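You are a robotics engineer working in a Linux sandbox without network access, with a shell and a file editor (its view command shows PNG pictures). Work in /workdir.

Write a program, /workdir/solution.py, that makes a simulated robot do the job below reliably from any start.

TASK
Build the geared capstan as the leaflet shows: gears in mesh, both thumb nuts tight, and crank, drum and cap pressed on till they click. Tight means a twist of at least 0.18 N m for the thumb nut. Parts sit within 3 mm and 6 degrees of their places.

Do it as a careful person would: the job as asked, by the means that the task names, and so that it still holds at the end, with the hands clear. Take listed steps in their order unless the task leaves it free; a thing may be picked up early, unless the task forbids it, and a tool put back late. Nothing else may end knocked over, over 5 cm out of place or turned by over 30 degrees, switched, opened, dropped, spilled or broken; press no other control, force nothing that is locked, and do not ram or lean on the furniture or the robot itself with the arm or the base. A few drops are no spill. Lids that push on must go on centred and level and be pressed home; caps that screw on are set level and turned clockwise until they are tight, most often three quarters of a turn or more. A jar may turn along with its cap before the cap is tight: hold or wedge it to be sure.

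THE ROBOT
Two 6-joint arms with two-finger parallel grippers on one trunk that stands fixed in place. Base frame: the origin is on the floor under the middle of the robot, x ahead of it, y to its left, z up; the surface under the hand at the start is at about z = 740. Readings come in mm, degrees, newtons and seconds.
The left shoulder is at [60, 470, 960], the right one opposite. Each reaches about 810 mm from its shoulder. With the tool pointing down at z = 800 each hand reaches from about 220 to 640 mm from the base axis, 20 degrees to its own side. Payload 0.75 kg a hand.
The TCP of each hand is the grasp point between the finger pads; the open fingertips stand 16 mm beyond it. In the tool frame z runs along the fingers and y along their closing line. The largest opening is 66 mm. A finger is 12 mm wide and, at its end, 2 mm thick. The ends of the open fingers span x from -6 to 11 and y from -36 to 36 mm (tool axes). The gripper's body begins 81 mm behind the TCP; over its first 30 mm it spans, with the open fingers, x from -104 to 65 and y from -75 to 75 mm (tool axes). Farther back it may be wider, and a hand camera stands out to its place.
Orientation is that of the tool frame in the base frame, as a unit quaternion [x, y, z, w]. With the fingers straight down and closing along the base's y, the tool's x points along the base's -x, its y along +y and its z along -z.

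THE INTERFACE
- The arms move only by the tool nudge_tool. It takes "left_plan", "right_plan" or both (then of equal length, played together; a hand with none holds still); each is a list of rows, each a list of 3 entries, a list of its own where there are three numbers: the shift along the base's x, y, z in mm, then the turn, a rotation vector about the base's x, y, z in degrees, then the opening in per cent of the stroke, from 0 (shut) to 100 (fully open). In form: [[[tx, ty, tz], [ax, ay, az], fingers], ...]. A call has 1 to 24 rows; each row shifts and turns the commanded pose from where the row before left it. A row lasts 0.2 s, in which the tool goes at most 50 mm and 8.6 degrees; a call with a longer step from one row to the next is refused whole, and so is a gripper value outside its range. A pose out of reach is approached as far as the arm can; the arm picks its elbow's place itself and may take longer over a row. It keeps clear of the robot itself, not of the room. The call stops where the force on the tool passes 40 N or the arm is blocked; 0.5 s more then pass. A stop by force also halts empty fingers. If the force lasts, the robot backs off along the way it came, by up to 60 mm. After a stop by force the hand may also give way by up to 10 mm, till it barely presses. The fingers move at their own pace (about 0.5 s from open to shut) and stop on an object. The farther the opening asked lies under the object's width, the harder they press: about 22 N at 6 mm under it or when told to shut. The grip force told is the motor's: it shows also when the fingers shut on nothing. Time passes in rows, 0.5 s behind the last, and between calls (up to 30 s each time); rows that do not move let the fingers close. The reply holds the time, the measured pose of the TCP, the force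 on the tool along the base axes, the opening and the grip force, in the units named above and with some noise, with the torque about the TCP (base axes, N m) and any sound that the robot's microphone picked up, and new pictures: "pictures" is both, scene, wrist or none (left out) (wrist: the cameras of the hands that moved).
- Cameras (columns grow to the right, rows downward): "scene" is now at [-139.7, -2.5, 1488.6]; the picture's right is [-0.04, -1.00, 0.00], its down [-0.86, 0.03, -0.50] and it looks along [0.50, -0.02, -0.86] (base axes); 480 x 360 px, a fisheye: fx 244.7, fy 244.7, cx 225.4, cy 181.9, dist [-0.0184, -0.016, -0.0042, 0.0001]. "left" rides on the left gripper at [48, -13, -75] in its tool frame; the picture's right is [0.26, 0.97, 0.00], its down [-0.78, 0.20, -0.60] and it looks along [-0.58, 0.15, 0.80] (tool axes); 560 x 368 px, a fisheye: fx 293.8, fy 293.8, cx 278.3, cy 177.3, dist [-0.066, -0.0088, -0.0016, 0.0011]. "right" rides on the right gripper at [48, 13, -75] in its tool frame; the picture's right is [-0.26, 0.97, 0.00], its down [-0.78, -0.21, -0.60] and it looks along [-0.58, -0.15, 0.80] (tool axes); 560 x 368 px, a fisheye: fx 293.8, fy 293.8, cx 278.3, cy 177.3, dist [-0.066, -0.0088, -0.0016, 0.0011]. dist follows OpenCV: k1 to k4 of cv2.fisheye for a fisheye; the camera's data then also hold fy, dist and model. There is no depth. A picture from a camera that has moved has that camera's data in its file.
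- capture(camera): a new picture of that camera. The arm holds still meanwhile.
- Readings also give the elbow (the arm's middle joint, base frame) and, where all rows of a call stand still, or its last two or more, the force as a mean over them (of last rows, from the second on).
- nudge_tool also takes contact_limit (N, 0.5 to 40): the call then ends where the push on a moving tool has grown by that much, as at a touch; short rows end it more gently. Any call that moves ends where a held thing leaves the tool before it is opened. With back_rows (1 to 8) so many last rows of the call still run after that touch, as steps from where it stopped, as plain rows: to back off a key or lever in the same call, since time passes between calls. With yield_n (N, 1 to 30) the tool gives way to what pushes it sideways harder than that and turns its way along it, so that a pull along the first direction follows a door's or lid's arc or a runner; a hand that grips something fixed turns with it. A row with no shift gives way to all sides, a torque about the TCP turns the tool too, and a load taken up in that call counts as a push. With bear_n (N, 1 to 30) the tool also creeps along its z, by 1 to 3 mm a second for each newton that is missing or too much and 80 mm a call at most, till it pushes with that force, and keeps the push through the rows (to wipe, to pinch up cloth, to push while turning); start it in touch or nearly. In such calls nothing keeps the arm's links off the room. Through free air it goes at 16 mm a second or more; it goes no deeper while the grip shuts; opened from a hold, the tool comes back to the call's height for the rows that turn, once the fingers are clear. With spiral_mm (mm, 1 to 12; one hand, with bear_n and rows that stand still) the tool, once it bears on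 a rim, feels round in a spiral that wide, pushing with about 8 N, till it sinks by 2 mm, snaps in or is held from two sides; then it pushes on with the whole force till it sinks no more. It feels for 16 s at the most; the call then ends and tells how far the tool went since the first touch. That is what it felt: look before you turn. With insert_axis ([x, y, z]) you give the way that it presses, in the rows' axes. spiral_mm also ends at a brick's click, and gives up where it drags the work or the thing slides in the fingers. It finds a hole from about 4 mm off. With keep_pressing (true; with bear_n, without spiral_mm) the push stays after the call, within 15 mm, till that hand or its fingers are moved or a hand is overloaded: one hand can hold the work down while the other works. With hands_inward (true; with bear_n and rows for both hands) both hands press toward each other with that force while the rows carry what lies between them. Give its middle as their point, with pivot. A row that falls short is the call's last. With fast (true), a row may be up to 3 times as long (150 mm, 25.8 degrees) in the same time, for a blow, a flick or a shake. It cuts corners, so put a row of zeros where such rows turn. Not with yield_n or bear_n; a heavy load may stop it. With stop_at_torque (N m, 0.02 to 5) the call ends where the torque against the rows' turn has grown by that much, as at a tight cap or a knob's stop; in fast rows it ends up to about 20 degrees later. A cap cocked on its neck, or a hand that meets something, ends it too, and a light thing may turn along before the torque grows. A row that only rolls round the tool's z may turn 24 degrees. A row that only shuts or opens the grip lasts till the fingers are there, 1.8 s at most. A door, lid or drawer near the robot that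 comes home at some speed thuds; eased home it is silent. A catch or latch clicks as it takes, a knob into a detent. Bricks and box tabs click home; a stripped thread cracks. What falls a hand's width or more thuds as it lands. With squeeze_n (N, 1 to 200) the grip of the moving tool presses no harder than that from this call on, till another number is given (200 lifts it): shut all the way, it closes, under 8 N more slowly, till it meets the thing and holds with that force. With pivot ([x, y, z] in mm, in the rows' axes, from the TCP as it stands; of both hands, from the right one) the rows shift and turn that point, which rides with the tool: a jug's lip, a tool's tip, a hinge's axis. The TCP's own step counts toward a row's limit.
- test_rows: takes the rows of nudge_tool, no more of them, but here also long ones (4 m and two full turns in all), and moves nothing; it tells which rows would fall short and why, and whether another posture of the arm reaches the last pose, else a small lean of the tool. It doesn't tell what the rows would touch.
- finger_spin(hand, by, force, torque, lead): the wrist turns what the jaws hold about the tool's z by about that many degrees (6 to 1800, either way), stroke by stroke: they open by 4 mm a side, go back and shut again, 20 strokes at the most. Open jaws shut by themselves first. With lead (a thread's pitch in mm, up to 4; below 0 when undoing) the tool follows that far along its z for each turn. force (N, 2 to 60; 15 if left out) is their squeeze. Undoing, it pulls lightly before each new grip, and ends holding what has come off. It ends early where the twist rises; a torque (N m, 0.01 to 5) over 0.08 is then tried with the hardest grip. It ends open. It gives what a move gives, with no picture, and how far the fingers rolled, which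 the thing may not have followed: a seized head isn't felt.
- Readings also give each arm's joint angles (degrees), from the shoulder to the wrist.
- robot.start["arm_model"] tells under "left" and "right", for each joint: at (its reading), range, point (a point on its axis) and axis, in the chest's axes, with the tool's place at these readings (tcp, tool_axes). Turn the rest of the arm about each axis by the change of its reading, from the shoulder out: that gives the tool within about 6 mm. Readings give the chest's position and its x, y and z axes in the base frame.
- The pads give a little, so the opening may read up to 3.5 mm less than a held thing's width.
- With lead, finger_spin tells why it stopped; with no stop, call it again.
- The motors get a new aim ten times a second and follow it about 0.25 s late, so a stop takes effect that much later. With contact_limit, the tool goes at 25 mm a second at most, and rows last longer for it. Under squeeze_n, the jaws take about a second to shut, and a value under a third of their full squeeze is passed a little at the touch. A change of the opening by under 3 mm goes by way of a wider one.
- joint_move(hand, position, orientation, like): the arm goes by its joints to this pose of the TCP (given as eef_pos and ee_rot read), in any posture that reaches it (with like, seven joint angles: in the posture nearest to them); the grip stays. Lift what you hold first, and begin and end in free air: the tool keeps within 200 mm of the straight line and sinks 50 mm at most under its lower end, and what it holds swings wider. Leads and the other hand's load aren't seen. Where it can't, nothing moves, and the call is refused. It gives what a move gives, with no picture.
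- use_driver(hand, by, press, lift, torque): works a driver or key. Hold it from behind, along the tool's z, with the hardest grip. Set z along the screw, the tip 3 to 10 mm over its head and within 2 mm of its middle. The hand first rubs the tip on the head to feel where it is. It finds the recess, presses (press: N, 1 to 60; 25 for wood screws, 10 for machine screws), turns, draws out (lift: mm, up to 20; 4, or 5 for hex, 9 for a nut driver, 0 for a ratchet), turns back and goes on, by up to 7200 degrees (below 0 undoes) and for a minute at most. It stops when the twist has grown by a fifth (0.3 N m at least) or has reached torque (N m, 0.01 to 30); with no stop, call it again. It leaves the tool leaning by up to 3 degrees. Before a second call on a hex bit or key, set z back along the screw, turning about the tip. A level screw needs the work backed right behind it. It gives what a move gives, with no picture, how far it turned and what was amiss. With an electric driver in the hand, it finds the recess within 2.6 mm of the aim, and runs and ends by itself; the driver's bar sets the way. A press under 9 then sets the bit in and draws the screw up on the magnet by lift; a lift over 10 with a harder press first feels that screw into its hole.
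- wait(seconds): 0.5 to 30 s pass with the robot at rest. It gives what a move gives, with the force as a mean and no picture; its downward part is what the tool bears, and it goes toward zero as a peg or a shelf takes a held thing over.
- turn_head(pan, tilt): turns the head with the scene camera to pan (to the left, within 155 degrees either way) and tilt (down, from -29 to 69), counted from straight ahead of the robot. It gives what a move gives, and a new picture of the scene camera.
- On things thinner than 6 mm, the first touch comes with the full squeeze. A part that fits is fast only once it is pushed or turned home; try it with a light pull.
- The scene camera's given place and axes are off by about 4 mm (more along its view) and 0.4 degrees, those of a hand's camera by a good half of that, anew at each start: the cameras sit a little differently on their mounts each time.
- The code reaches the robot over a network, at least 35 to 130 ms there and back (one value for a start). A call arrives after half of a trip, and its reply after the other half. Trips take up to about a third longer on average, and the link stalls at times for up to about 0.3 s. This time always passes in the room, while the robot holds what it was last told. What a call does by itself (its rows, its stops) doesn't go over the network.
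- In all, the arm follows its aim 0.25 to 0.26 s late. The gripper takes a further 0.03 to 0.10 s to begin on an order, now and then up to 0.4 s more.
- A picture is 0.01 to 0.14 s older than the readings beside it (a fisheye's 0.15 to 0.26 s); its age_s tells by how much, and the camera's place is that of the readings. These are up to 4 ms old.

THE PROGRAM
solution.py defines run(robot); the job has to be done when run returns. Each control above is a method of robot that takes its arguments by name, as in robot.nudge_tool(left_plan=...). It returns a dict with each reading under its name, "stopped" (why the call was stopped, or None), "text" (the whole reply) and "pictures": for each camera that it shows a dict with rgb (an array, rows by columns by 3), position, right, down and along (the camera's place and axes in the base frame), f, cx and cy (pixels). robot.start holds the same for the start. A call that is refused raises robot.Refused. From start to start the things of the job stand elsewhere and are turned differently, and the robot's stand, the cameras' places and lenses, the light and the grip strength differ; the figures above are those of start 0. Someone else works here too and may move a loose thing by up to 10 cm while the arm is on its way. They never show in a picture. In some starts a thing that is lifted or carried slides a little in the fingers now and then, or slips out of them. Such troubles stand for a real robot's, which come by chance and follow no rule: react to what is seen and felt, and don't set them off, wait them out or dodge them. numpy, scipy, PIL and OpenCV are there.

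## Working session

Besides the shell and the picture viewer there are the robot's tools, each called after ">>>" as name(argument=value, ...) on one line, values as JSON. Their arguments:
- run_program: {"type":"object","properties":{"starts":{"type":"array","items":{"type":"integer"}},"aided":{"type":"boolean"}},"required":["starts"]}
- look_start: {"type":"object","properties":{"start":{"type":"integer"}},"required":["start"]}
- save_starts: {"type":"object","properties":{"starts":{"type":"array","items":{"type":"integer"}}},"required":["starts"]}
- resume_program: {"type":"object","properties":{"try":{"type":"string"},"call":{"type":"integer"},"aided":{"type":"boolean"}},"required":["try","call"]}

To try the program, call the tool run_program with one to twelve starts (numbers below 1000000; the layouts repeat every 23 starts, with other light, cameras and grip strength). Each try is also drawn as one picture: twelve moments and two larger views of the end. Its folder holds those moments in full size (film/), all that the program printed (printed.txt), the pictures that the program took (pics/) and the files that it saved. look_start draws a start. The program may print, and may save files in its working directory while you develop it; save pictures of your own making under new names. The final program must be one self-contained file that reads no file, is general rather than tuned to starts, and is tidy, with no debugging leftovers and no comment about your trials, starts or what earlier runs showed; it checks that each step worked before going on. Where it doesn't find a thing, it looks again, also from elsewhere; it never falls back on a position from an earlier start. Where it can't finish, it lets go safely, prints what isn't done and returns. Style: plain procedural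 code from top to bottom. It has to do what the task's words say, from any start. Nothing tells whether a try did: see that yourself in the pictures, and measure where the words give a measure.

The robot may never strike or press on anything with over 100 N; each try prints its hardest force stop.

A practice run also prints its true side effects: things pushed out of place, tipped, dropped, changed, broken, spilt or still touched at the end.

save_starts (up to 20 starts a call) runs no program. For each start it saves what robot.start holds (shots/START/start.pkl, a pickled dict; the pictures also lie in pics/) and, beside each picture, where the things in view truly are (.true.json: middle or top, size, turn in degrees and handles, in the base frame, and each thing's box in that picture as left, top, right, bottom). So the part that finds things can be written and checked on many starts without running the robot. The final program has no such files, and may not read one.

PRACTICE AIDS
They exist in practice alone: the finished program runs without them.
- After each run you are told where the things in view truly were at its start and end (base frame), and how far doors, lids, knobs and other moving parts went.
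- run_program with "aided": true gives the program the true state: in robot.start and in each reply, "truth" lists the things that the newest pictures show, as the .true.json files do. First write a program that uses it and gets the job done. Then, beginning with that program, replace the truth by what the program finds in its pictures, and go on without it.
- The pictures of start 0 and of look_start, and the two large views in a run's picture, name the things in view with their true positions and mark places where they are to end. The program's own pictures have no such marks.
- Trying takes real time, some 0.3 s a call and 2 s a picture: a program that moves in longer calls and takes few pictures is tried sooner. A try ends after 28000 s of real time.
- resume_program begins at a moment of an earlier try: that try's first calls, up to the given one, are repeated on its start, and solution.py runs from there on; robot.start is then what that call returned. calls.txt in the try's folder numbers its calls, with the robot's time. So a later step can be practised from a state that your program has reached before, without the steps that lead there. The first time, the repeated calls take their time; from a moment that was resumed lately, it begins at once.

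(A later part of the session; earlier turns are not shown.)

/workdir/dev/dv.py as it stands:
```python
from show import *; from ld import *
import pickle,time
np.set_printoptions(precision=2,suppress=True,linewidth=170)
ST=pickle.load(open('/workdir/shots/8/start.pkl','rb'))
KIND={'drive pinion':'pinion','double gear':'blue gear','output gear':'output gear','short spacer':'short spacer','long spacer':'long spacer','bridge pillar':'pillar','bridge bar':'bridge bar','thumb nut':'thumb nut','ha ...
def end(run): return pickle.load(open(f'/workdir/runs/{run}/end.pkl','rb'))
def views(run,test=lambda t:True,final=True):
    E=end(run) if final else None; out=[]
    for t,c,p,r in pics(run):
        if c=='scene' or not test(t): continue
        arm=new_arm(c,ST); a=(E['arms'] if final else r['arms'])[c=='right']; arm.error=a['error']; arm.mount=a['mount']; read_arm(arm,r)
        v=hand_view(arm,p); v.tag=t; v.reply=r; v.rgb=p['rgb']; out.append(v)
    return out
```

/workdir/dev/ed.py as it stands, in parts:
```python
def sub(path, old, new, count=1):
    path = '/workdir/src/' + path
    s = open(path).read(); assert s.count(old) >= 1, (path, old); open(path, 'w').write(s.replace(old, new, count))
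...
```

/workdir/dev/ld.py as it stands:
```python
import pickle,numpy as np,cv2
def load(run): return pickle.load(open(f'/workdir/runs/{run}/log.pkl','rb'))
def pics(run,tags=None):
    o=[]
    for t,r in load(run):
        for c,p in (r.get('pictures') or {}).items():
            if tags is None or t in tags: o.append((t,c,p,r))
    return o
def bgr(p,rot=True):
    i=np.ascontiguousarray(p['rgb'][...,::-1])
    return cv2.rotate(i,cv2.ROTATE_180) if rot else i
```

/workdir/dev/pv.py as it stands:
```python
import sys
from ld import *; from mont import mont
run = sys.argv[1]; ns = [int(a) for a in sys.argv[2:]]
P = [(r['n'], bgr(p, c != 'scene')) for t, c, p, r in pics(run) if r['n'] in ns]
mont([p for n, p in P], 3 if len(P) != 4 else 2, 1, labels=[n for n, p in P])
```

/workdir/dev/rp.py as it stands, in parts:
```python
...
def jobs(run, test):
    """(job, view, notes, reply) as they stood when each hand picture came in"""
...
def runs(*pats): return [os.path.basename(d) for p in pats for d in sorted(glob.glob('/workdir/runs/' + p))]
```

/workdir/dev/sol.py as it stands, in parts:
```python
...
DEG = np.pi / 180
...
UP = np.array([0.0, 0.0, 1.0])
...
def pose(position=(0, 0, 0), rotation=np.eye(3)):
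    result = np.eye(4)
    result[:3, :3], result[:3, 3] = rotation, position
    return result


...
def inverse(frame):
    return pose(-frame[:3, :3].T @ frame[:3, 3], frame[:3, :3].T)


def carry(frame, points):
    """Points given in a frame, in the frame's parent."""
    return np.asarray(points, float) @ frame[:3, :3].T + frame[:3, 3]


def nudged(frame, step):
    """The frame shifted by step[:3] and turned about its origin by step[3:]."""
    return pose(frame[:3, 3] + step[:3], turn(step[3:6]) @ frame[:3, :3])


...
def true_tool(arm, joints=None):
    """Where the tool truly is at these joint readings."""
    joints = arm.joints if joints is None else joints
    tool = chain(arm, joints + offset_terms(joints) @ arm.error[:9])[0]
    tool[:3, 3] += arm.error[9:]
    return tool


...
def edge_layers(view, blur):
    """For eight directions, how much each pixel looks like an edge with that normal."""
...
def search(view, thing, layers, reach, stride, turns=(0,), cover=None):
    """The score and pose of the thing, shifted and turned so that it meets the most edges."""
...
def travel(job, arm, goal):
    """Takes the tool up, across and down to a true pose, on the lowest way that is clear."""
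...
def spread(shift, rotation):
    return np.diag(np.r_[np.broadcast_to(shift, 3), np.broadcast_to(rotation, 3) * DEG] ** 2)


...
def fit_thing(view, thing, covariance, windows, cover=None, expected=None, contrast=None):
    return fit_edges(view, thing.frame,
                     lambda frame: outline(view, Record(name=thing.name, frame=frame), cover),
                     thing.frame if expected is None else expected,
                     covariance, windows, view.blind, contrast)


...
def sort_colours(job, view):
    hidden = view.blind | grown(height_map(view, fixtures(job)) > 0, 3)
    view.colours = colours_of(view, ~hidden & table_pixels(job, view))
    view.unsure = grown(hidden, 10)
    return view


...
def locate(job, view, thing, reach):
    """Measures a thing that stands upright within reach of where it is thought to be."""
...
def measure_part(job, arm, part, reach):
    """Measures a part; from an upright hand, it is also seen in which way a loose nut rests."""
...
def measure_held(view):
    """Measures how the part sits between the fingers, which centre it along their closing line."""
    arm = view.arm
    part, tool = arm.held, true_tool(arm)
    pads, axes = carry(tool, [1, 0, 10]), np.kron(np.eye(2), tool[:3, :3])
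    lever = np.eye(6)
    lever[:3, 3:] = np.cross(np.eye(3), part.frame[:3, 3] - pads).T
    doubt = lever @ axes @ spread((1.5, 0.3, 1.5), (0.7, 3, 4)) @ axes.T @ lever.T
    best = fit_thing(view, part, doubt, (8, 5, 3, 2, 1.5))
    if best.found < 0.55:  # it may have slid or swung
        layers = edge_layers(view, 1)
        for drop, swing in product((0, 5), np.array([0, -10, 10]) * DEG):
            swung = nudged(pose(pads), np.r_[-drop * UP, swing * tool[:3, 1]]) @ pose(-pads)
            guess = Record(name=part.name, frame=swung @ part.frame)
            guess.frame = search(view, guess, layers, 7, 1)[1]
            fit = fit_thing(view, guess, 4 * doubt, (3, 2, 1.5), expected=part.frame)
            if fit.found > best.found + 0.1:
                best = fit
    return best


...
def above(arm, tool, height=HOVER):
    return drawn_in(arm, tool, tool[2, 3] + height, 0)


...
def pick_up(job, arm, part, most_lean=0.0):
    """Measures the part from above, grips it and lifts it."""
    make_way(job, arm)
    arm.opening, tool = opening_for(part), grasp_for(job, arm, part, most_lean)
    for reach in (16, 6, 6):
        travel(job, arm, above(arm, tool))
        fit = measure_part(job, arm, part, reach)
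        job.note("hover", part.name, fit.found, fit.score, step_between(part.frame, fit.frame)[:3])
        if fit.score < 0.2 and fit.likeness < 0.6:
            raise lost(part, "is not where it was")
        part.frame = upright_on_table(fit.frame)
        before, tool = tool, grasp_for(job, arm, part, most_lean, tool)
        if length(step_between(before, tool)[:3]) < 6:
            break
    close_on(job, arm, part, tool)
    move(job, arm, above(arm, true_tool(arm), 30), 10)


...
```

```bash
cd /workdir; cat dev/rp.py; cat dev/capx.py | head -80; ls -la /tmp/capdata.pkl; sed -n '/\[75[0-9]\]/,/\[800\]/p' runs/038_start471/notes.txt | cut -c1-170 | head -60
```

```text
from dv import *
import re, glob, os
def notes(run):
    N = {}
    for line in open(f'/workdir/runs/{run}/notes.txt'):
        m = re.match(r'\[(\d+)\] (.*)', line)
        if m: N.setdefault(int(m[1]), []).append(m[2])
    return N
class FakeRobot: start = ST
def jobs(run, test):
    """(job, view, notes, reply) as they stood when each hand picture came in"""
    N = notes(run); E = load(run)
    for t, r in E:
        for c, p in (r.get('pictures') or {}).items():
            if c == 'scene' or not test(t, ' ; '.join(N.get(r['n'], []))) or not r.get('things'): continue
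            job = new_job(FakeRobot); job.note = lambda *a: None; job.table = np.ones(GRID.shape[:2], bool)
            for th, (name, frame, seat) in zip(job.things, r["things"]): th.name, th.frame, th.seat = name, frame, seat
            for arm, a in zip(job.arms, r['arms']):
                arm.error, arm.mount = a['error'], a['mount']; read_arm(arm, r)
                if a['held']:
                    arm.held = min((th for th in job.parts if th.name == a['held'] and th.frame is not None), key=lambda th: length(th.frame[:3, 3] - true_tool(arm)[:3, 3]))
                    arm.grip = inverse(true_tool(arm)) @ arm.held.frame
            v = hand_view(job.arms[c == 'right'], p); v.n = r['n']; v.tag = t
            yield job, v, N.get(r['n'], []), r
def runs(*pats): return [os.path.basename(d) for p in pats for d in sorted(glob.glob('/workdir/runs/' + p))]
from rp import *
import sol
data=pickle.load(open('/tmp/capdata.pkl','rb'))
rng=np.random.default_rng(0)
res={}
variants=[('g1',lambda i:i),('g2',lambda i:2*i),('g3',lambda i:3*i),('log',lambda i:200*np.log(i+10)),('log300',lambda i:300*np.log(i+10)),('clip',lambda i:2.5*np.minimum(i,170))]
rows=[]
for run,n,kind,job,v,T in data:
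    if kind=='held': continue
    job.note=lambda *a:None
    cap=[p for p in job.parts if p.name=='cap'][0]
    if length(cap.frame[:2,3]-T['centre'][:2])>20: continue
    o=[]
    for name,f in variants:
        w=Record(**{**vars(v),'image':f(v.image).astype(np.float32)})
        fit=locate(job,w,cap,16 if kind=='hover' else 4)
        o.append(np.r_[fit.frame[:2,3]-T['centre'][:2],fit.found,fit.score])
    rows.append((run,n,kind,np.array(o)))
pickle.dump(rows,open('/tmp/caprows.pkl','wb'))
E=[]
for run,n,kind,o in rows:
    ref=np.median(np.vstack([q[3][:,:2] for q in rows if q[0]==run and abs(q[1]-n)<9]),axis=0)
    e=length(o[:,:2]-ref); E.append(e)
    if e.max()>1.8: print(run,n,kind,e,o[:,2])
E=np.array(E); print([v[0] for v in variants]); print('mean',E.mean(0),'>2',(E>2).sum(0),len(E)); print('found',np.mean([o[:,2] for *_,o in rows],0),np.min([o[:,2] for *_,o in rows],0))
-rw-r--r-- 1 agent agent 822069220 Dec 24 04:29 /tmp/capdata.pkl
[752] plate 0.96 0.87 305.64 [ 0.78  0.28  0.77 -0.16 -0.07  0.14]
[752] on pin drum 0.87 421.11 [-0.25  0.23  1.33]
[752] ===== cap 1300.1
[752] checkpoint
[755] hover cap 0.16 0.14 [-14.85   8.58   0.05]
[757] hover cap 0.23 0.18 [0.64 3.5  0.01]
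[762] at grasp cap 0.22 0.11 [ 0.26  1.79 -0.01] [-0.16 -0.58 -0.11  0.23 -0.23 -0.15]
[763] width 20.7
[767] held cap 0.21 [ 1.97  0.33 -1.83 -0.09  1.07 -2.12]
[767] plate 0.92 0.0 253.99 [-1.25  0.06 -0.24 -0.06  0.1  -0.43]
[769] seek t 1328.0 [  0.36 -53.58 101.87] F [-3.6, 2.6, 6.1] M [-0.12, -0.06, 0.11] w 20.7  []
[770] seek t 1330.6 [ -0.65 -51.37  98.34] F [-1.8, 1.7, 4.6] M [-0.06, -0.08, 0.04] w 20.7  []
[771] press t 1333.2 [ -0.89 -48.55  96.9 ] F [-3.5, 5.6, 8.3] M [-0.08, -0.05, 0.01] w 20.7  []
[771] SETBACK the cap has missed its peg
[774] held cap 0.17 [-1.14  0.12 -0.55 -0.01 -0.28 -0.77]
[779] set down cap [353.68 101.18 740.97] 0.39 5
[784] plate 0.99 0.92 496.32 [ 0.2   1.71 -0.08  0.06  0.09  0.11]
[786] hover cap 0.7 0.63 [-11.78  -3.28  -0.24]
[788] hover cap 0.27 0.24 [-0.1   3.79  0.11]
[791] at grasp cap 0.61 0.55 [-0.33 -4.29  0.35] [ 0.11  0.35 -0.29 -0.06  0.04  0.16]
[794] at grasp cap 0.5 0.45 [ 0.31  0.51 -0.12] [ 0.2   0.78 -0.04  0.16  0.18 -0.16]
[795] width 20.9
[799] held cap 0.93 [ 0.98  0.14  0.45  0.02 -0.21  0.26]
[799] plate 1.0 0.0 246.45 [ 0.23 -0.58 -0.14 -0.13  0.02 -0.09]
[803] seek t 1379.4 [ -1.18 -52.79  96.67] F [-3.7, 3.4, 2.7] M [-0.08, -0.08, -0.1] w 20.9  []
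[804] press t 1382.0 [ -1.54 -52.15  94.44] F [2.0, -1.7, 6.7] M [-0.19, -0.2, -0.02] w 20.9  ['heard: snap']
[808] plate 0.99 0.85 303.76 [ 0.49 -0.55  0.53 -0.22 -0.04  0.04]
[808] on pin cap 0.85 161.73 [-0.22  0.13  1.76]
```

```bash
cd /workdir/dev; cat > caph.py <<'EOF'
from rp import *
import sol, time
def held2(view, reach, k):
    arm = view.arm
    part, tool = arm.held, true_tool(arm)
    pads, axes = carry(tool, [1, 0, 10]), np.kron(np.eye(2), tool[:3, :3])
    lever = np.eye(6)
    lever[:3, 3:] = np.cross(np.eye(3), part.frame[:3, 3] - pads).T
    doubt = lever @ axes @ spread((1.5, 0.3, 1.5), (0.7, 3, 4)) @ axes.T @ lever.T
    best = fit_thing(view, part, doubt, (8, 5, 3, 2, 1.5))
    out=[round(float(best.found),2)]
    layers = edge_layers(view, 1)
    for drop, swing in product((0, 5), np.array([0, -10, 10]) * DEG):
        swung = nudged(pose(pads), np.r_[-drop * UP, swing * tool[:3, 1]]) @ pose(-pads)
        guess = Record(name=part.name, frame=swung @ part.frame)
        guess.frame = search(view, guess, layers, reach, 1)[1]
        s0=(inverse(tool)@guess.frame)[:3,3]
        fit = fit_thing(view, guess, k * doubt, (3, 2, 1.5), expected=part.frame)
        out.append((round(float(fit.found),2), s0.round(1), (inverse(tool)@fit.frame)[:3,3].round(1)))
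    return out
for job,v,N,r in jobs('038_start471', lambda t,n: 'held cap' in n):
    T=[t for t in r.get('truth') or [] if t['name']=='cap']
    print(v.n, N[0][:60], 'grip', v.arm.grip[:3,3].round(1), 'true-ish', [carry(inverse(true_tool(v.arm)), t['centre']).round(1) for t in T])
    for reach,k in ((7,4),(11,9)):
        print('  ',reach,k)
        for o in held2(v,reach,k): print('     ',o)
EOF
python3 caph.py; python3 pv.py 038_start471 755 762 767 799
```

```text
767 held cap 0.21 [ 1.97  0.33 -1.83 -0.09  1.07 -2.12] grip [-3.8  0.  17.8] true-ish []
   7 4
      0.1
      (0.19, array([-1. , -0.9, 17.8]), array([-2.5,  0.2, 19.7]))
      (0.12, array([-1.3, -1.3, 16.8]), array([-2.2,  0.1, 19.1]))
      (0.21, array([-0.8, -1.6, 18.5]), array([-1.9,  0.3, 16. ]))
      (0.1, array([-6. , -6.6, 22.9]), array([-0.2,  0.5, 20. ]))
      (0.09, array([-3.2, -0.6, 21.9]), array([-1.9, -0.3, 21.6]))
      (0.16, array([ 4.3, -2.2, 23.5]), array([ 3.5, -1.3, 24.8]))
   11 9
      0.1
      (0.04, array([ -3.2, -10.7,  17.8]), array([-3.5, -0.1, 17.9]))
      (0.23, array([-2.9, -9.2, 16.9]), array([-2.1,  1. , 16.7]))
      (0.73, array([ 8.4,  0.6, 18.4]), array([ 9.9, -0.2, 16.1]))
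      (0.71, array([ 6.4,  1.9, 22.7]), array([ 8.5,  1. , 19.8]))
      (0.86, array([ 5.7,  0.6, 21.8]), array([ 9.6, -0. , 17.5]))
      (0.64, array([ 8.4,  0.6, 23.4]), array([ 9.3,  0.4, 21.4]))
774 held cap 0.17 [-1.14  0.12 -0.55 -0.01 -0.28 -0.77] grip [-1.9  0.3 16. ] true-ish []
   7 4
      0.17
      (0.2, array([-2.3, -1.9, 16. ]), array([-4.2, -0.6, 18. ]))
      (0.19, array([-2.3, -1.6, 15.4]), array([-4.2, -0.6, 18.1]))
      (0.17, array([-0.4, -4.7, 16.5]), array([-3.5, -0.1, 17.1]))
      (0.17, array([-4.4, -1.4, 21.1]), array([-3.8, -0.1, 17.4]))
      (0.18, array([-5. ,  0.8, 20.5]), array([-3.1,  0.6, 15.6]))
      (0.17, array([-2.8, -3.3, 21.5]), array([-3.5,  0.1, 16.9]))
   11 9
      0.17
      (0.54, array([ 8.3,  1.1, 15.8]), array([ 7.1,  1.1, 19.9]))
      (0.22, array([-2.3, -1.6, 15.4]), array([-4.5, -0.8, 18.4]))
      (0.53, array([ 9.4,  1.1, 16.2]), array([ 7.1,  1.1, 19.9]))
      (0.53, array([ 6.5,  0.6, 20.8]), array([ 7.1,  1.1, 20. ]))
      (0.53, array([ 6.4,  0.9, 20.2]), array([ 7.1,  1.1, 19.9]))
      (0.53, array([ 7.3,  1.6, 21.2]), array([ 7.1,  1.1, 20. ]))
799 held cap 0.93 [ 0.98  0.14  0.45  0.02 -0.21  0.26] grip [ 1.3  0.  17.6] true-ish []
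   7 4
      0.93
      (0.93, array([ 2.3, -0.3, 17.6]), array([ 2.3,  0.2, 18.2]))
      (0.97, array([ 2.2,  0.3, 17.6]), array([ 2.3,  0.1, 18.1]))
      (0.99, array([ 3.6, -0.3, 17.5]), array([ 2.3,  0.1, 18.1]))
      (0.99, array([-0.6,  0.6, 22.6]), array([ 2.3,  0.1, 18.1]))
      (0.93, array([-0.6,  1.2, 22.6]), array([ 2.3,  0.2, 18.2]))
      (0.93, array([ 0.8,  0.6, 22.5]), array([ 2.3,  0.2, 18.2]))
   11 9
      0.93
      (0.94, array([ 2.3, -0.3, 17.6]), array([ 2.3,  0.1, 18. ]))
      (0.94, array([ 2.2,  0.3, 17.6]), array([ 2.3,  0.1, 18.1]))
      (0.96, array([ 3.6, -0.3, 17.5]), array([ 2.3,  0.1, 18. ]))
      (0.96, array([-0.6,  0.6, 22.6]), array([ 2.3,  0.1, 18. ]))
      (0.85, array([-0.6,  1.2, 22.6]), array([ 2.4,  0.1, 18.1]))
      (0.97, array([ 0.8,  0.6, 22.5]), array([ 2.4,  0.1, 18.1]))
```

View /workdir/dev/v.png

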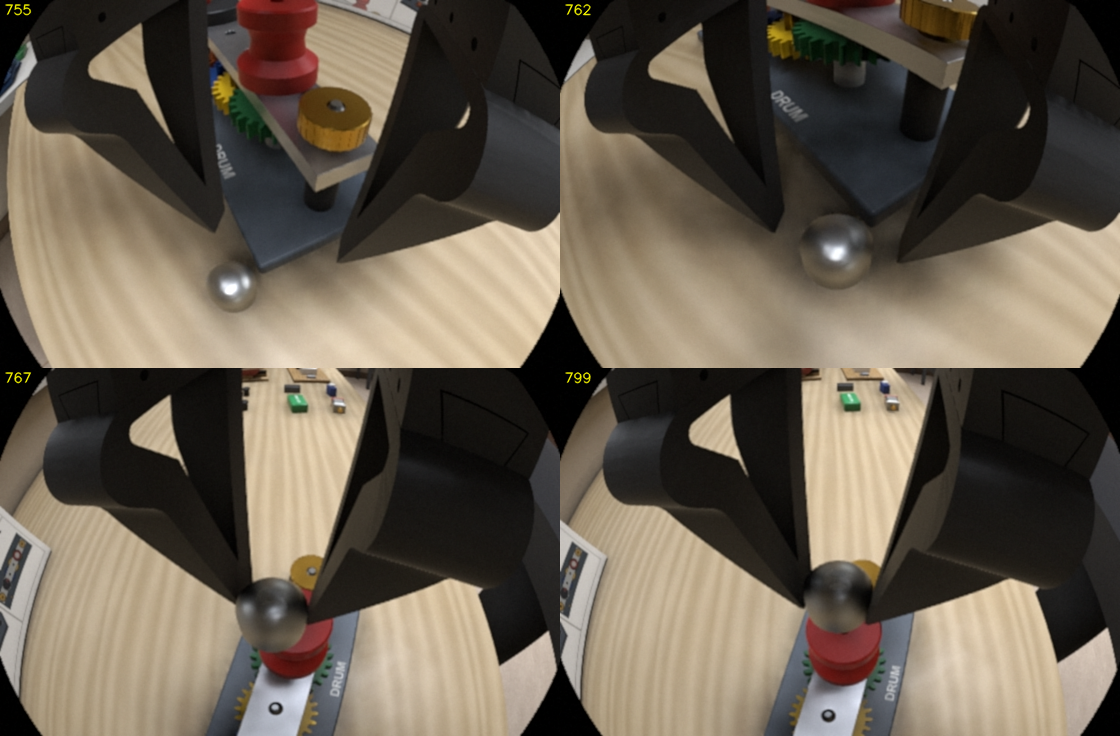

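```bash
cd /workdir/dev; cat > caph2.py <<'EOF'
from rp import *
import sol, time
for job,v,N,r in jobs('038_start471', lambda t,n: 'hover cap' in n or 'at grasp cap' in n):
    cap=[p for p in job.parts if p.name=='cap'][0]
    sort_colours(job,v)
    print(v.n, N[0][:60], cap.frame[:2,3].round(1), [t['centre'][:2] for t in r.get('truth') or [] if t['name']=='cap'])
    for reach in (4,6,16,24):
        f=locate(job,v,cap,reach)
        print('   ',reach, round(float(f.found),2), round(float(f.likeness),2), f.frame[:2,3].round(1))
EOF
python3 caph2.py; grep -h "hover" ../runs/03[3-8]*/notes.txt | awk '{k=$3; if ($4 !~ /^[0-9]/) {k=$3" "$4; f=$5} else f=$4; if (f !~ /^[0-9]/) {k=k" "$5; f=$6}; n[k]++; if (f<0.35) a[k]++; if (f<0.5) b[k]++} END {for (k in n) print k, n[k], a[k]+0, b[k]+0}'; grep -h " held " ../runs/03[3-8]*/notes.txt | awk '{k=$3; if ($4 !~ /^[0-9]/) {k=$3" "$4; f=$5} else f=$4; if (f !~ /^[0-9]/) {k=k" "$5; f=$6}; n[k]++; if (f<0.35) a[k]++; if (f<0.55) b[k]++} END {for (k in n) print "held", k, n[k], a[k]+0, b[k]+0}'
```

```text
755 hover cap 0.16 0.14 [-14.85   8.58   0.05] [389.4  22.9] []
    4 0.13 0.26 [387.1  26.7]
    6 0.06 0.45 [389.3  32. ]
    16 0.16 0.85 [374.5  31.5]
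    24 0.79 0.65 [367.5  30.2]
757 hover cap 0.23 0.18 [0.64 3.5  0.01] [374.5  31.5] []
    4 0.23 0.77 [375.1  35. ]
    6 0.23 0.77 [375.1  35. ]
    16 0.58 0.78 [367.5  29.9]
    24 0.58 0.78 [367.5  29.9]
762 at grasp cap 0.22 0.11 [ 0.26  1.79 -0.01] [-0.16 -0.58 -0.1 [375.1  35. ] []
    4 0.22 0.51 [375.4  36.8]
    6 0.22 0.51 [375.4  36.8]
    16 0.63 0.59 [367.6  29.7]
    24 0.63 0.59 [367.6  29.7]
786 hover cap 0.7 0.63 [-11.78  -3.28  -0.24] [353.7 101.2] []
    4 0.11 0.78 [348.4 104.1]
    6 0.17 0.79 [349.8  97. ]
    16 0.7 0.9 [341.9  97.9]
    24 0.7 0.9 [341.9  97.9]
788 hover cap 0.27 0.24 [-0.1   3.79  0.11] [341.9  97.9] []
    4 0.27 0.88 [339.8  99.4]
    6 0.27 0.87 [341.8 101.7]
    16 0.27 0.87 [341.8 101.7]
    24 0.27 0.87 [341.8 101.7]
791 at grasp cap 0.61 0.55 [-0.33 -4.29  0.35] [ 0.11  0.35 -0.2 [341.8 101.7] []
    4 0.61 0.9 [341.5  97.4]
    6 0.61 0.9 [341.5  97.4]
    16 0.61 0.9 [341.5  97.4]
    24 0.61 0.9 [341.5  97.4]
794 at grasp cap 0.5 0.45 [ 0.31  0.51 -0.12] [ 0.2   0.78 -0.04 [341.5  97.4] []
    4 0.5 0.9 [341.8  97.9]
    6 0.5 0.9 [341.8  97.9]
    16 0.5 0.9 [341.8  97.9]
    24 0.5 0.9 [341.8  97.9]
pinion 39 3 3
short spacer 34 2 2
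cap 54 8 23
drum 52 0 0
pillar 63 0 0
bridge bar 29 0 0
blue gear 38 1 1
nut on edge 17 0 0
upturned nut 13 0 2
output gear 61 0 0
thumb nut 117 1 1
crank 51 0 0
yellow gear 60 2 2
long spacer 31 1 1
held pinion 36 0 0
held short spacer 32 0 0
held cap 50 2 3
held drum 52 0 0
held pillar 63 0 0
held bridge bar 28 0 0
held blue gear 37 0 0
held output gear 58 0 1
held thumb nut 161 0 0
held crank 51 0 0
held yellow gear 57 0 4
held long spacer 30 0 0
held [] stopped in 5 0 0
```

```bash
cd /workdir/dev; cp -r ../src src_038; python3 - <<'EOF'
from ed import *
sub('70_handling.py', '''    for reach in (16, 6, 6):
        travel(job, arm, above(arm, tool))
        fit = measure_part(job, arm, part, reach)
''', '''    for _ in range(3):
        travel(job, arm, above(arm, tool))
        fit = measure_part(job, arm, part, 16)
''')
sub('60_measure.py', '''    if best.found < 0.55:  # it may have slid or swung
        layers = edge_layers(view, 1)
        for drop, swing in product((0, 5), np.array([0, -10, 10]) * DEG):
            swung = nudged(pose(pads), np.r_[-drop * UP, swing * tool[:3, 1]]) @ pose(-pads)
            guess = Record(name=part.name, frame=swung @ part.frame)
            guess.frame = search(view, guess, layers, 7, 1)[1]
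            fit = fit_thing(view, guess, 4 * doubt, (3, 2, 1.5), expected=part.frame)
''', '''    for reach, enough in ((7, 0.55), (13, 0.35)):  # it may have slid or swung
        if best.found >= enough:
            break
        layers = edge_layers(view, 1)
        for drop, swing in product((0, 5), np.array([0, -10, 10]) * DEG):
            swung = nudged(pose(pads), np.r_[-drop * UP, swing * tool[:3, 1]]) @ pose(-pads)
            guess = Record(name=part.name, frame=swung @ part.frame)
            guess.frame = search(view, guess, layers, reach, 1)[1]
            fit = fit_thing(view, guess, (reach / 3.5) ** 2 * doubt, (3, 2, 1.5),
                            expected=part.frame)
''')
EOF
cd ..; dev/build.sh dev/x_common.py dev/x_full.py; cd dev; cat > caph3.py <<'EOF'
from rp import *
import sol, time
for run in runs('033_*','035_*','038_*'):
  for job,v,N,r in jobs(run, lambda t,n: re.search(r'held [a-z ]+ 0\.[0-4]', n) is not None):
    f=measure_held(v)
    print(run, v.n, N[0][:70], '->', round(float(f.found),2), (inverse(true_tool(v.arm))@f.frame)[:3,3].round(1), v.arm.grip[:3,3].round(1))
EOF
python3 caph3.py; sed -n '/^def fit_thing/,/^$/p' sol.py
```

```text
035_start473 210 held yellow gear 0.48 [-1.3  -0.07  0.07  0.34 -0.93 -2.63] -> 0.48 [ 1.7 -0.1 24.6] [ 3.  -0.  24.5]
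035_start473 298 held output gear 0.48 [ 0.03  0.84  4.95 -1.62 -1.59  1.67] -> 0.48 [ 2.6  1.  31.8] [ 2.6  0.2 26.9]
035_start473 807 held cap 0.37 [ 0.4  -0.03  0.35  0.01  0.38 -0.1 ] -> 0.37 [ 2.9 -0.  18.2] [ 2.5 -0.  17.8]
035_start474 199 held yellow gear 0.48 [-0.55  0.08  1.1  -0.24 -2.09  1.88] -> 0.48 [-0.6  0.1 28.2] [-0.1 -0.  27.1]
035_start481 220 held yellow gear 0.48 [-2.07  1.81  2.43  0.3   0.96  0.8 ] -> 0.48 [19.8  1.8 27.2] [21.8 -0.  24.8]
038_start471 208 held yellow gear 0.47 [ 0.91 -0.3   5.12  0.71 -0.47  0.38] -> 0.47 [19.1 -0.3 28.6] [18.1  0.  23.5]
038_start471 767 held cap 0.21 [ 1.97  0.33 -1.83 -0.09  1.07 -2.12] -> 0.86 [ 9.5 -0.  17.5] [-3.8  0.  17.8]
038_start471 774 held cap 0.17 [-1.14  0.12 -0.55 -0.01 -0.28 -0.77] -> 0.53 [ 7.1  1.1 20. ] [-1.9  0.3 16. ]
def fit_thing(view, thing, covariance, windows, cover=None, expected=None, contrast=None):
    return fit_edges(view, thing.frame,
                     lambda frame: outline(view, Record(name=thing.name, frame=frame), cover),
                     thing.frame if expected is None else expected,
                     covariance, windows, view.blind, contrast)
```

```bash
cd /workdir; cat src/42_colour* src/45_travel* src/47_scene* src/50_calibrate*
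```

```text
# ---------------------------------------------------------------- colours

HIDDEN, WOOD, DARK, PALE, BLUE, GREEN, YELLOW, ORANGE, RED = range(9)
# Hues against the wood: the colour, its range of angles and its least strength.
HUES = [(BLUE, 100, 170, 0.5), (GREEN, 170, 230, 0.3), (YELLOW, 230, 293, 0.25),
        (ORANGE, 293, 335, 0.35), (RED, 335, 390, 0.35)]


def tints(image):
    """Brightness, redness and blueness, as logarithms."""
    red, green, blue = np.moveaxis(np.log(image + 6), -1, 0)
    return np.stack([(red + green + blue) / 3, red - green, blue - green], -1)


def against_wood(view, table):
    """Each pixel's tints less those of the wood around it."""
    tint = tints(view.image)
    off = tint - np.median(tint[table], axis=0)
    wood = table & (length(off[..., 1:]) < 0.1) & (off[..., 0] > -0.9)
    for blur in (0.035 * view.focal, 0.018 * view.focal):
        small = cv2.resize(np.dstack([tint, np.ones(wood.shape)]) * wood[..., None], None,
                           fx=0.25, fy=0.25, interpolation=cv2.INTER_AREA)
        near, far = (cv2.GaussianBlur(small, (0, 0), width) for width in (blur, 6 * blur))
        sums = cv2.resize(near + far / 100, wood.shape[::-1])
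        off = tint - sums[..., :3] / (sums[..., 3:] + 1e-9)
        wood = table & (length(off[..., 1:]) < 0.08) & (np.abs(off[..., 0]) < 0.3)
    return off


def colours_of(view, table):
    """Sorts the pixels that show the table, or a thing before it, by colour."""
    if table.sum() < 500:
        return np.full(table.shape, HIDDEN)
    light, red, blue = np.moveaxis(against_wood(view, table), -1, 0)
    colours = np.where((blue - red > 0.14) | (light > 0.28), PALE, WOOD)
    colours[light < -0.7] = DARK
    hue, strength = (np.arctan2(blue, red) / DEG - 30) % 360 + 30, np.hypot(red, blue)
    for colour, low, high, least in HUES:
        colours[(hue > low) & (hue <= high) & (strength > least)] = colour
    return np.where(table, colours, HIDDEN)


def grown(mask, steps):
    """A mask made wider by so many pixels, or narrower if that is below zero."""
    disc = cv2.getStructuringElement(cv2.MORPH_ELLIPSE, (2 * abs(steps) + 1,) * 2)
    return (cv2.dilate if steps > 0 else cv2.erode)(mask.astype(np.uint8), disc) > 0


def patches(mask, least):
    """The rows and columns of each connected patch of at least so many pixels."""
    count, numbers, stats, _ = cv2.connectedComponentsWithStats(mask.astype(np.uint8))
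    return [np.nonzero(numbers == number) for number in range(1, count)
            if stats[number, cv2.CC_STAT_AREA] >= least]


# ---------------------------------------------------------------- keeping clear

# The hand behind its fingers, as boxes in the left tool's frame: rail, cameras and wrist.
HAND_BOXES = [((-30, -76, -112), (30, 76, -80)), ((-105, -27, -145), (-30, 27, -92)),
              ((30, -28, -102), (66, 2, -73)), ((-34, -34, -230), (34, 34, -112))]
BODY_POINTS = np.array([point for low, high in HAND_BOXES for point in product(*(
    np.linspace(a, b, int((b - a) / step) + 2) for a, b, step in zip(low, high, (16, 16, 40))))])
FINGER_POINTS = np.vstack([np.linspace(FINGER[0][a], FINGER[0][b], 12) for a, b in
                           ((0, 8), (1, 6), (2, 4), (3, 7), (2, 7), (4, 7))] + FINGER[1:])
STAND = (25, 0, 1, 0, 150, 570, 5, 833)  # the slab that carries the arms, as a column


def hand_points(arm, opening, holding=True):
    """Points all over the hand and what it holds, in the tool frame."""
    finger = FINGER_POINTS + [0, opening / 2, 0]
    points = [finger, finger * [1, -1, 1], BODY_POINTS * [1, arm.side, 1]]
    if arm.held and holding:
        points.append(carry(arm.grip, skin(arm.held)))
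    return np.vstack(points)


def skin(thing):
    """Points around a thing, in its own frame."""
    rings = SHAPES[thing.name][0].rings
    return rings[::6, ::max(rings.shape[1] // 50, 2)].reshape(-1, 3)


def columns_of(thing):
    """A thing's columns: middle, heading, half sides, rounding and top."""
    columns = []
    for piece in SHAPES[thing.name]:
        for x, y, *size, top in piece.columns:
            middle = carry(thing.frame, [x, y, top])
            columns.append((*middle[:2], *unit(thing.frame[:2, 0]), *size, middle[2]))
    return columns


def obstacles(job, *except_for):
    """The columns of all that stands about."""
    tops = cv2.dilate(job.clutter, np.ones((2, 2)), anchor=(0, 0))[::2, ::2]
    columns = [STAND] + [(x + CELL / 2, y + CELL / 2, 1, 0, CELL, CELL, 1, TABLE + top)
                         for (x, y, _), top in zip(GRID[::2, ::2][tops > 0], tops[tops > 0])]
    carried = [arm.held for arm in job.arms]
    for thing in job.things:
        if thing.frame is not None and all(thing is not other for other in (*except_for, *carried)):
            columns += columns_of(thing)
    columns = np.array(columns)
    for thing in except_for:
        columns = columns[length(columns[:, :2] - thing.frame[:2, 3]) > 1]
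    return columns


def clearance(points, columns, most=30):
    """The least distance from the points to the columns."""
    low, high = points.min(axis=0), points.max(axis=0)
    gaps = length(np.maximum(np.maximum(low[:2] - columns[:, :2], columns[:, :2] - high[:2]), 0))
    near = np.maximum(gaps - length(columns[:, 4:6]) - columns[:, 6], low[2] - columns[:, 7]) < most
    x, y, cosine, sine, half_x, half_y, rounding, top = columns[near].T[..., None]
    x, y = points[:, 0] - x, points[:, 1] - y
    aside = np.hypot(np.maximum(np.abs(cosine * x + sine * y) - half_x, 0),
                     np.maximum(np.abs(cosine * y - sine * x) - half_y, 0)) - rounding
    return np.maximum(aside, points[:, 2] - top).min(initial=most)


def drawn_in(arm, tool, height, distance):
    """The pose at another height, this much nearer to the shoulder, or more to be in reach."""
    inward = unit(np.r_[arm.shoulder[:2] - tool[:2, 3], 0])
    for shift in np.arange(distance, distance + 200, 8):
        result = pose(np.r_[tool[:2, 3], height] + shift * inward, tool[:3, :3])
        if reaches(arm, result):
            break
    return result


def travel(job, arm, goal):
    """Takes the tool up, across and down to a true pose, on the lowest way that is clear."""
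    start, columns = true_tool(arm), obstacles(job)
    points = hand_points(arm, max(arm.width, arm.opening))
    ends = [clearance(carry(tool, points), columns) for tool in (start, goal)]
    ways = [(-np.inf, None)]
    for distance, rise in product((0, 70, 140), (110, 150, 200, 260, 320)):
        height = max(TABLE + rise, min(start[2, 3], goal[2, 3]))
        up, over = (drawn_in(arm, end, max(height, end[2, 3]), distance) for end in (start, goal))
        if not (reaches(arm, up) and reaches(arm, over)):
            continue
        first, last = readings_for(arm, up), readings_for(arm, over)
        count = int(np.max(np.abs(last - first) / [4, 4, 6, 6, 6, 7.5]) / DEG) + 1
        legs = (line(arm, start, up, 25), list(np.linspace(first, last, count + 1)[1:]),
                line(arm, over, goal, 25))
        needs = min(ends[0] - 3, 15), min(min(ends) + 10, 22), min(ends[1] - 3, 15)
        spare = min(clearance(carry(true_tool(arm, joints), points), columns) - need
                    for leg, need in zip(legs, needs) for joints in leg)
        ways.append((spare, sum(legs, [])))
        if spare >= 0:
            break
    spare, path = max(ways, key=lambda way: way[0])
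    if spare < -8:
        raise Trouble(f"the {arm.name} arm finds no clear way")
    steer(job, arm, path)


def rest_pose(arm):
    """A pose on the hand's own side, out of the other's way and of the head camera's view."""
    return pose(arm.shoulder + [210, -30 * arm.side, 70], tool_axes(0))


def park(job, arm):
    if length(step_between(true_tool(arm), rest_pose(arm))[:3]) > 40:
        travel(job, arm, rest_pose(arm))


# ---------------------------------------------------------------- the table, from the head

CELL = 5
GRID = np.stack(np.meshgrid(np.arange(100, 950, CELL), np.arange(-700, 800, CELL), TABLE,
                            indexing="ij"), -1)[:, :, 0]
HEAD_DOUBT = (6, 6, 0.1), (0.01, 0.01, 3)  # in mm and degrees, for a thing seen from the head


def cells_of(spots):
    """Columns and rows on the grid."""
    return ((spots - GRID[0, 0]) / CELL)[..., 1::-1]


def find_oblong(filled, name):
    """The pose at which a flat thing best covers filled cells (1) amid bare ones (-1)."""
    half_x, half_y = SHAPES[name][0].columns[0][2:4]
    offsets = np.moveaxis(np.indices((61, 61)) - 30, 0, -1) * CELL
    best = -np.inf, None
    for yaw in np.arange(-90, 90, 3) * DEG:
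        beyond = np.max(np.abs(offsets @ turn(yaw * UP)[:2, :2]) - [half_x, half_y], -1)
        inside, around = beyond < 0, (beyond > 6) & (beyond < 22)
        scores = cv2.filter2D(filled.astype(np.float32), -1,
                              inside / inside.sum() - around / around.sum()) / 2
        if scores.max() > best[0]:
            best = scores.max(), on_table(*GRID.reshape(-1, 3)[scores.argmax(), :2], yaw)
    return best


def head_view(job, pan, tilt):
    picture = call(job, "turn_head", pan=pan, tilt=tilt)["pictures"]["scene"]
    axes = np.transpose([picture[axis] for axis in ("right", "down", "along")])
    return new_view(picture, pose(picture["position"], Rotation.from_matrix(axes).as_matrix()))


def best_stretch(gains):
    """The slice of a list that has the greatest sum."""
    sums = np.r_[0, np.cumsum(gains)]
    end = np.argmax(sums - np.minimum.accumulate(sums))
    return slice(np.argmin(sums[:end + 1]), end)


def table_cells(view):
    """The cells of the table top: the rectangle that is mostly wood."""
    tint = tints(cv2.remap(view.image, project(view, GRID).astype(np.float32), None,
                           cv2.INTER_LINEAR))
    ahead = (np.abs(GRID[..., 0] - 450) < 150) & (np.abs(GRID[..., 1]) < 400)
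    off = cv2.GaussianBlur(tint, (0, 0), 1) - np.median(tint[ahead], axis=0)
    wood = (length(off[..., 1:]) < 0.09) & (off[..., 0] > -0.5)
    table = np.zeros(wood.shape, bool)
    table[best_stretch(wood[:, ahead.any(axis=0)].mean(axis=1) - 0.15),
          best_stretch(wood[ahead.any(axis=1)].mean(axis=0) - 0.25)] = True
    return grown(table, 2)


def table_pixels(job, view):
    rows, columns = np.indices(view.blind.shape)
    return pick(job.table, cells_of(at_height(view, np.stack([columns, rows], -1), TABLE)))


def spot_plate(job):
    """Finds the table and the bedplate on it with the head's camera, and returns its view."""
    for pan, tilt in ((8, 55), (20, 62), (-5, 48)):
        view = head_view(job, pan, tilt)
        job.table = table_cells(view)
        view.colours = colours_of(view, ~view.blind & table_pixels(job, view))
        seen = pick(view.colours, project(view, GRID + 8 * UP))
        filled = np.isin(seen, (DARK, PALE, BLUE)) * 1.0 - (seen == WOOD)
        score, frame = find_oblong(filled, "bedplate")
        job.note("scene", score, frame[:2, 3], yaw_of(frame) / DEG)
        if score > 0.65:
            fit = fit_thing(view, Record(name="bedplate", frame=frame), spread(*HEAD_DOUBT), (3, 2),
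                            contrast=PLATE_CONTRAST)
            put_plate(job, fit.frame)
            return view
    raise Trouble("the bedplate is not to be seen")


def read_scene(job):
    """Finds the bedplate, the leaflet that stands behind it and what else is on the table."""
    view = job.overview = spot_plate(job)
    leaflet = job.leaflet
    leaflet.frame = job.plate.frame @ pose((280, 0, 0))
    leaflet.frame = search(view, leaflet, edge_layers(view, 1.5), 150, 6,
                           np.arange(-12, 13, 3) * DEG)[1]
    leaflet.frame = fit_thing(view, leaflet, spread(*HEAD_DOUBT), (4, 2.5)).frame
    map_clutter(job, [view], job.table)


# ---------------------------------------------------------------- calibration

PLATE_CONTRAST = np.array([1, 0, -0.4])
# Views of the plate: the hand's yaw, lean ahead and lean aside, and the camera's height.
PLATE_VIEWS = [(0, 0, 0, 270), (45, 10, 12, 230), (0, 25, 0, 190), (-45, 10, -12, 230),
               (-70, 0, 0, 200), (-20, 0, 0, 190), (30, 0, 0, 190)]


def look(job, arm):
    reply = play(job, arm, [row(arm)], pictures="wrist")
    return hand_view(arm, reply["pictures"][arm.name])


def spread(shift, rotation):
    return np.diag(np.r_[np.broadcast_to(shift, 3), np.broadcast_to(rotation, 3) * DEG] ** 2)


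def camera_doubt(view, frame, shift, rotation):
    """The covariance that doubt about the camera's pose gives to a frame in its picture."""
    lever = np.eye(6)
    lever[:3, 3:] = np.cross(np.eye(3), frame[:3, 3] - view.frame[:3, 3]).T
    return lever @ spread(shift, rotation) @ lever.T


def fit_thing(view, thing, covariance, windows, cover=None, expected=None, contrast=None):
    return fit_edges(view, thing.frame,
                     lambda frame: outline(view, Record(name=thing.name, frame=frame), cover),
                     thing.frame if expected is None else expected,
                     covariance, windows, view.blind, contrast)


def calibrate_mount(view):
    """Finds where the camera sits on its hand, from the open fingers in its picture."""
    arm, edges = view.arm, finger_outline(view.gap)
    tool = true_tool(arm, view.joints)
    fit = fit_edges(view, tool, lambda _: edges, tool, spread(3, 0.3), (14, 8, 4, 2), view.rim,
                    np.full(3, 0.6))
    if fit.found > 0.8:
        arm.mounts.append(step_between(arm.mount_as_built, inverse(fit.frame) @ view.frame))
        arm.mount = nudged(arm.mount_as_built, np.median(arm.mounts, axis=0))
        view.frame = tool @ arm.mount
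        mask_fingers(view)


def fit_plate_from_afar(view, plate):
    """Fits the plate to a picture whose camera may be far from where it is thought to be."""
    doubt = camera_doubt(view, plate.frame, 12, 4)
    layers, fits = edge_layers(view, 3), []
    for rise in (0, 18, -18):
        guess = Record(name=plate.name, frame=raised(plate.frame, rise))
        guess.frame = search(view, guess, layers, 64, 4, np.arange(-12, 13, 3) * DEG)[1]
        guess.frame = fit_thing(view, guess, doubt, (30, 20, 12, 6, 3), expected=plate.frame,
                                contrast=PLATE_CONTRAST).frame
        fits.append(fit_thing(view, guess, doubt, (2, 1.5), expected=plate.frame))
        if fits[-1].found > 0.8:
            break
    return max(fits, key=lambda fit: fit.found)


def solve_errors(job, sightings, first_guess):
    """Sets the arms' errors and the plate's place so that all sightings agree."""
    def misses(unknowns):
        job.plate.frame = on_table(*unknowns[:3])
        rows = [(unknowns[:3] - first_guess) / [6, 6, 1.5 * DEG]]
        for arm, error in zip(job.arms, unknowns[3:].reshape(2, -1)):
            arm.error = error
            rows.append((error - ERROR_MEAN) / ERROR_SPREAD)
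        for view, seen, weights in sightings:
            plate = true_tool(view.arm, view.joints) @ view.arm.mount @ seen
            miss = weights @ step_between(job.plate.frame, plate)
            rows.append(miss / (1 + miss @ miss / 20) ** 0.4)
        return np.concatenate(rows)

    start = np.r_[job.plate.frame[:2, 3], yaw_of(job.plate.frame),
                  np.ravel([arm.error for arm in job.arms])]
    misses(least_squares(misses, start, x_scale=np.r_[6, 6, DEG, ERROR_SPREAD, ERROR_SPREAD],
                         ftol=1e-4).x)


def viewpoint(arm, target, yaw, ahead, aside, height):
    """A tool pose that shows the target just below the fingertips, leaning as far as need be."""
    bearing = np.arctan2(*(target - arm.shoulder)[1::-1])
    for lean in np.arange(ahead, 60 * DEG, 4 * DEG):
        axes = turn(bearing * UP) @ turn(aside * X_AXIS - lean * Y_AXIS) @ tool_axes(yaw)
        sight = axes @ [-0.33, 0.08 * arm.side, 0.94]
        tool = pose(target + sight * height / sight[2] - axes @ arm.mount[:3, 3], axes)
        if sight[2] < -0.4 and reaches(arm, tool, 35 * DEG):
            return tool
    return None


def calibrate(job):
    """Works out each arm's errors from pictures of the plate taken in different postures."""
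    sightings, first_guess = [], np.r_[job.plate.frame[:2, 3], yaw_of(job.plate.frame)]
    for arm in job.arms:
        count = 0
        for yaw, ahead, aside, height in PLATE_VIEWS + PLATE_VIEWS[::-1]:
            goal = viewpoint(arm, job.plate.frame[:3, 3], arm.side * yaw * DEG, ahead * DEG,
                             arm.side * aside * DEG, height + 30 * (count == 0))
            if goal is None or count == len(PLATE_VIEWS):
                continue
            travel(job, arm, goal)
            view = look(job, arm)
            calibrate_mount(view)
            arm.sample = view
            fit = fit_plate_from_afar(view, job.plate)
            job.note("cal", arm.name, yaw, ahead, aside, "found", fit.found, fit.extent, "miss", step_between(job.plate.frame, fit.frame) / np.r_[1, 1, 1, DEG, DEG, DEG])
            if fit.found > 0.6 and fit.extent > 250:
                doubt = (np.linalg.inv(fit.evidence + np.linalg.inv(spread(30, 10))) * 2
                         + camera_doubt(view, fit.frame, 0.4, 0.12))
                sightings.append((view, inverse(view.frame) @ fit.frame,
                                  np.linalg.cholesky(np.linalg.inv(doubt)).T))
                solve_errors(job, sightings, first_guess)
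                count += 1
        if count < 3:
            raise Trouble(f"the {arm.name} hand's camera does not find the bedplate")
        park(job, arm)
    for view, _, _ in sightings:
        view.frame = true_tool(view.arm, view.joints) @ view.arm.mount
    return [view for view, _, _ in sightings]
```

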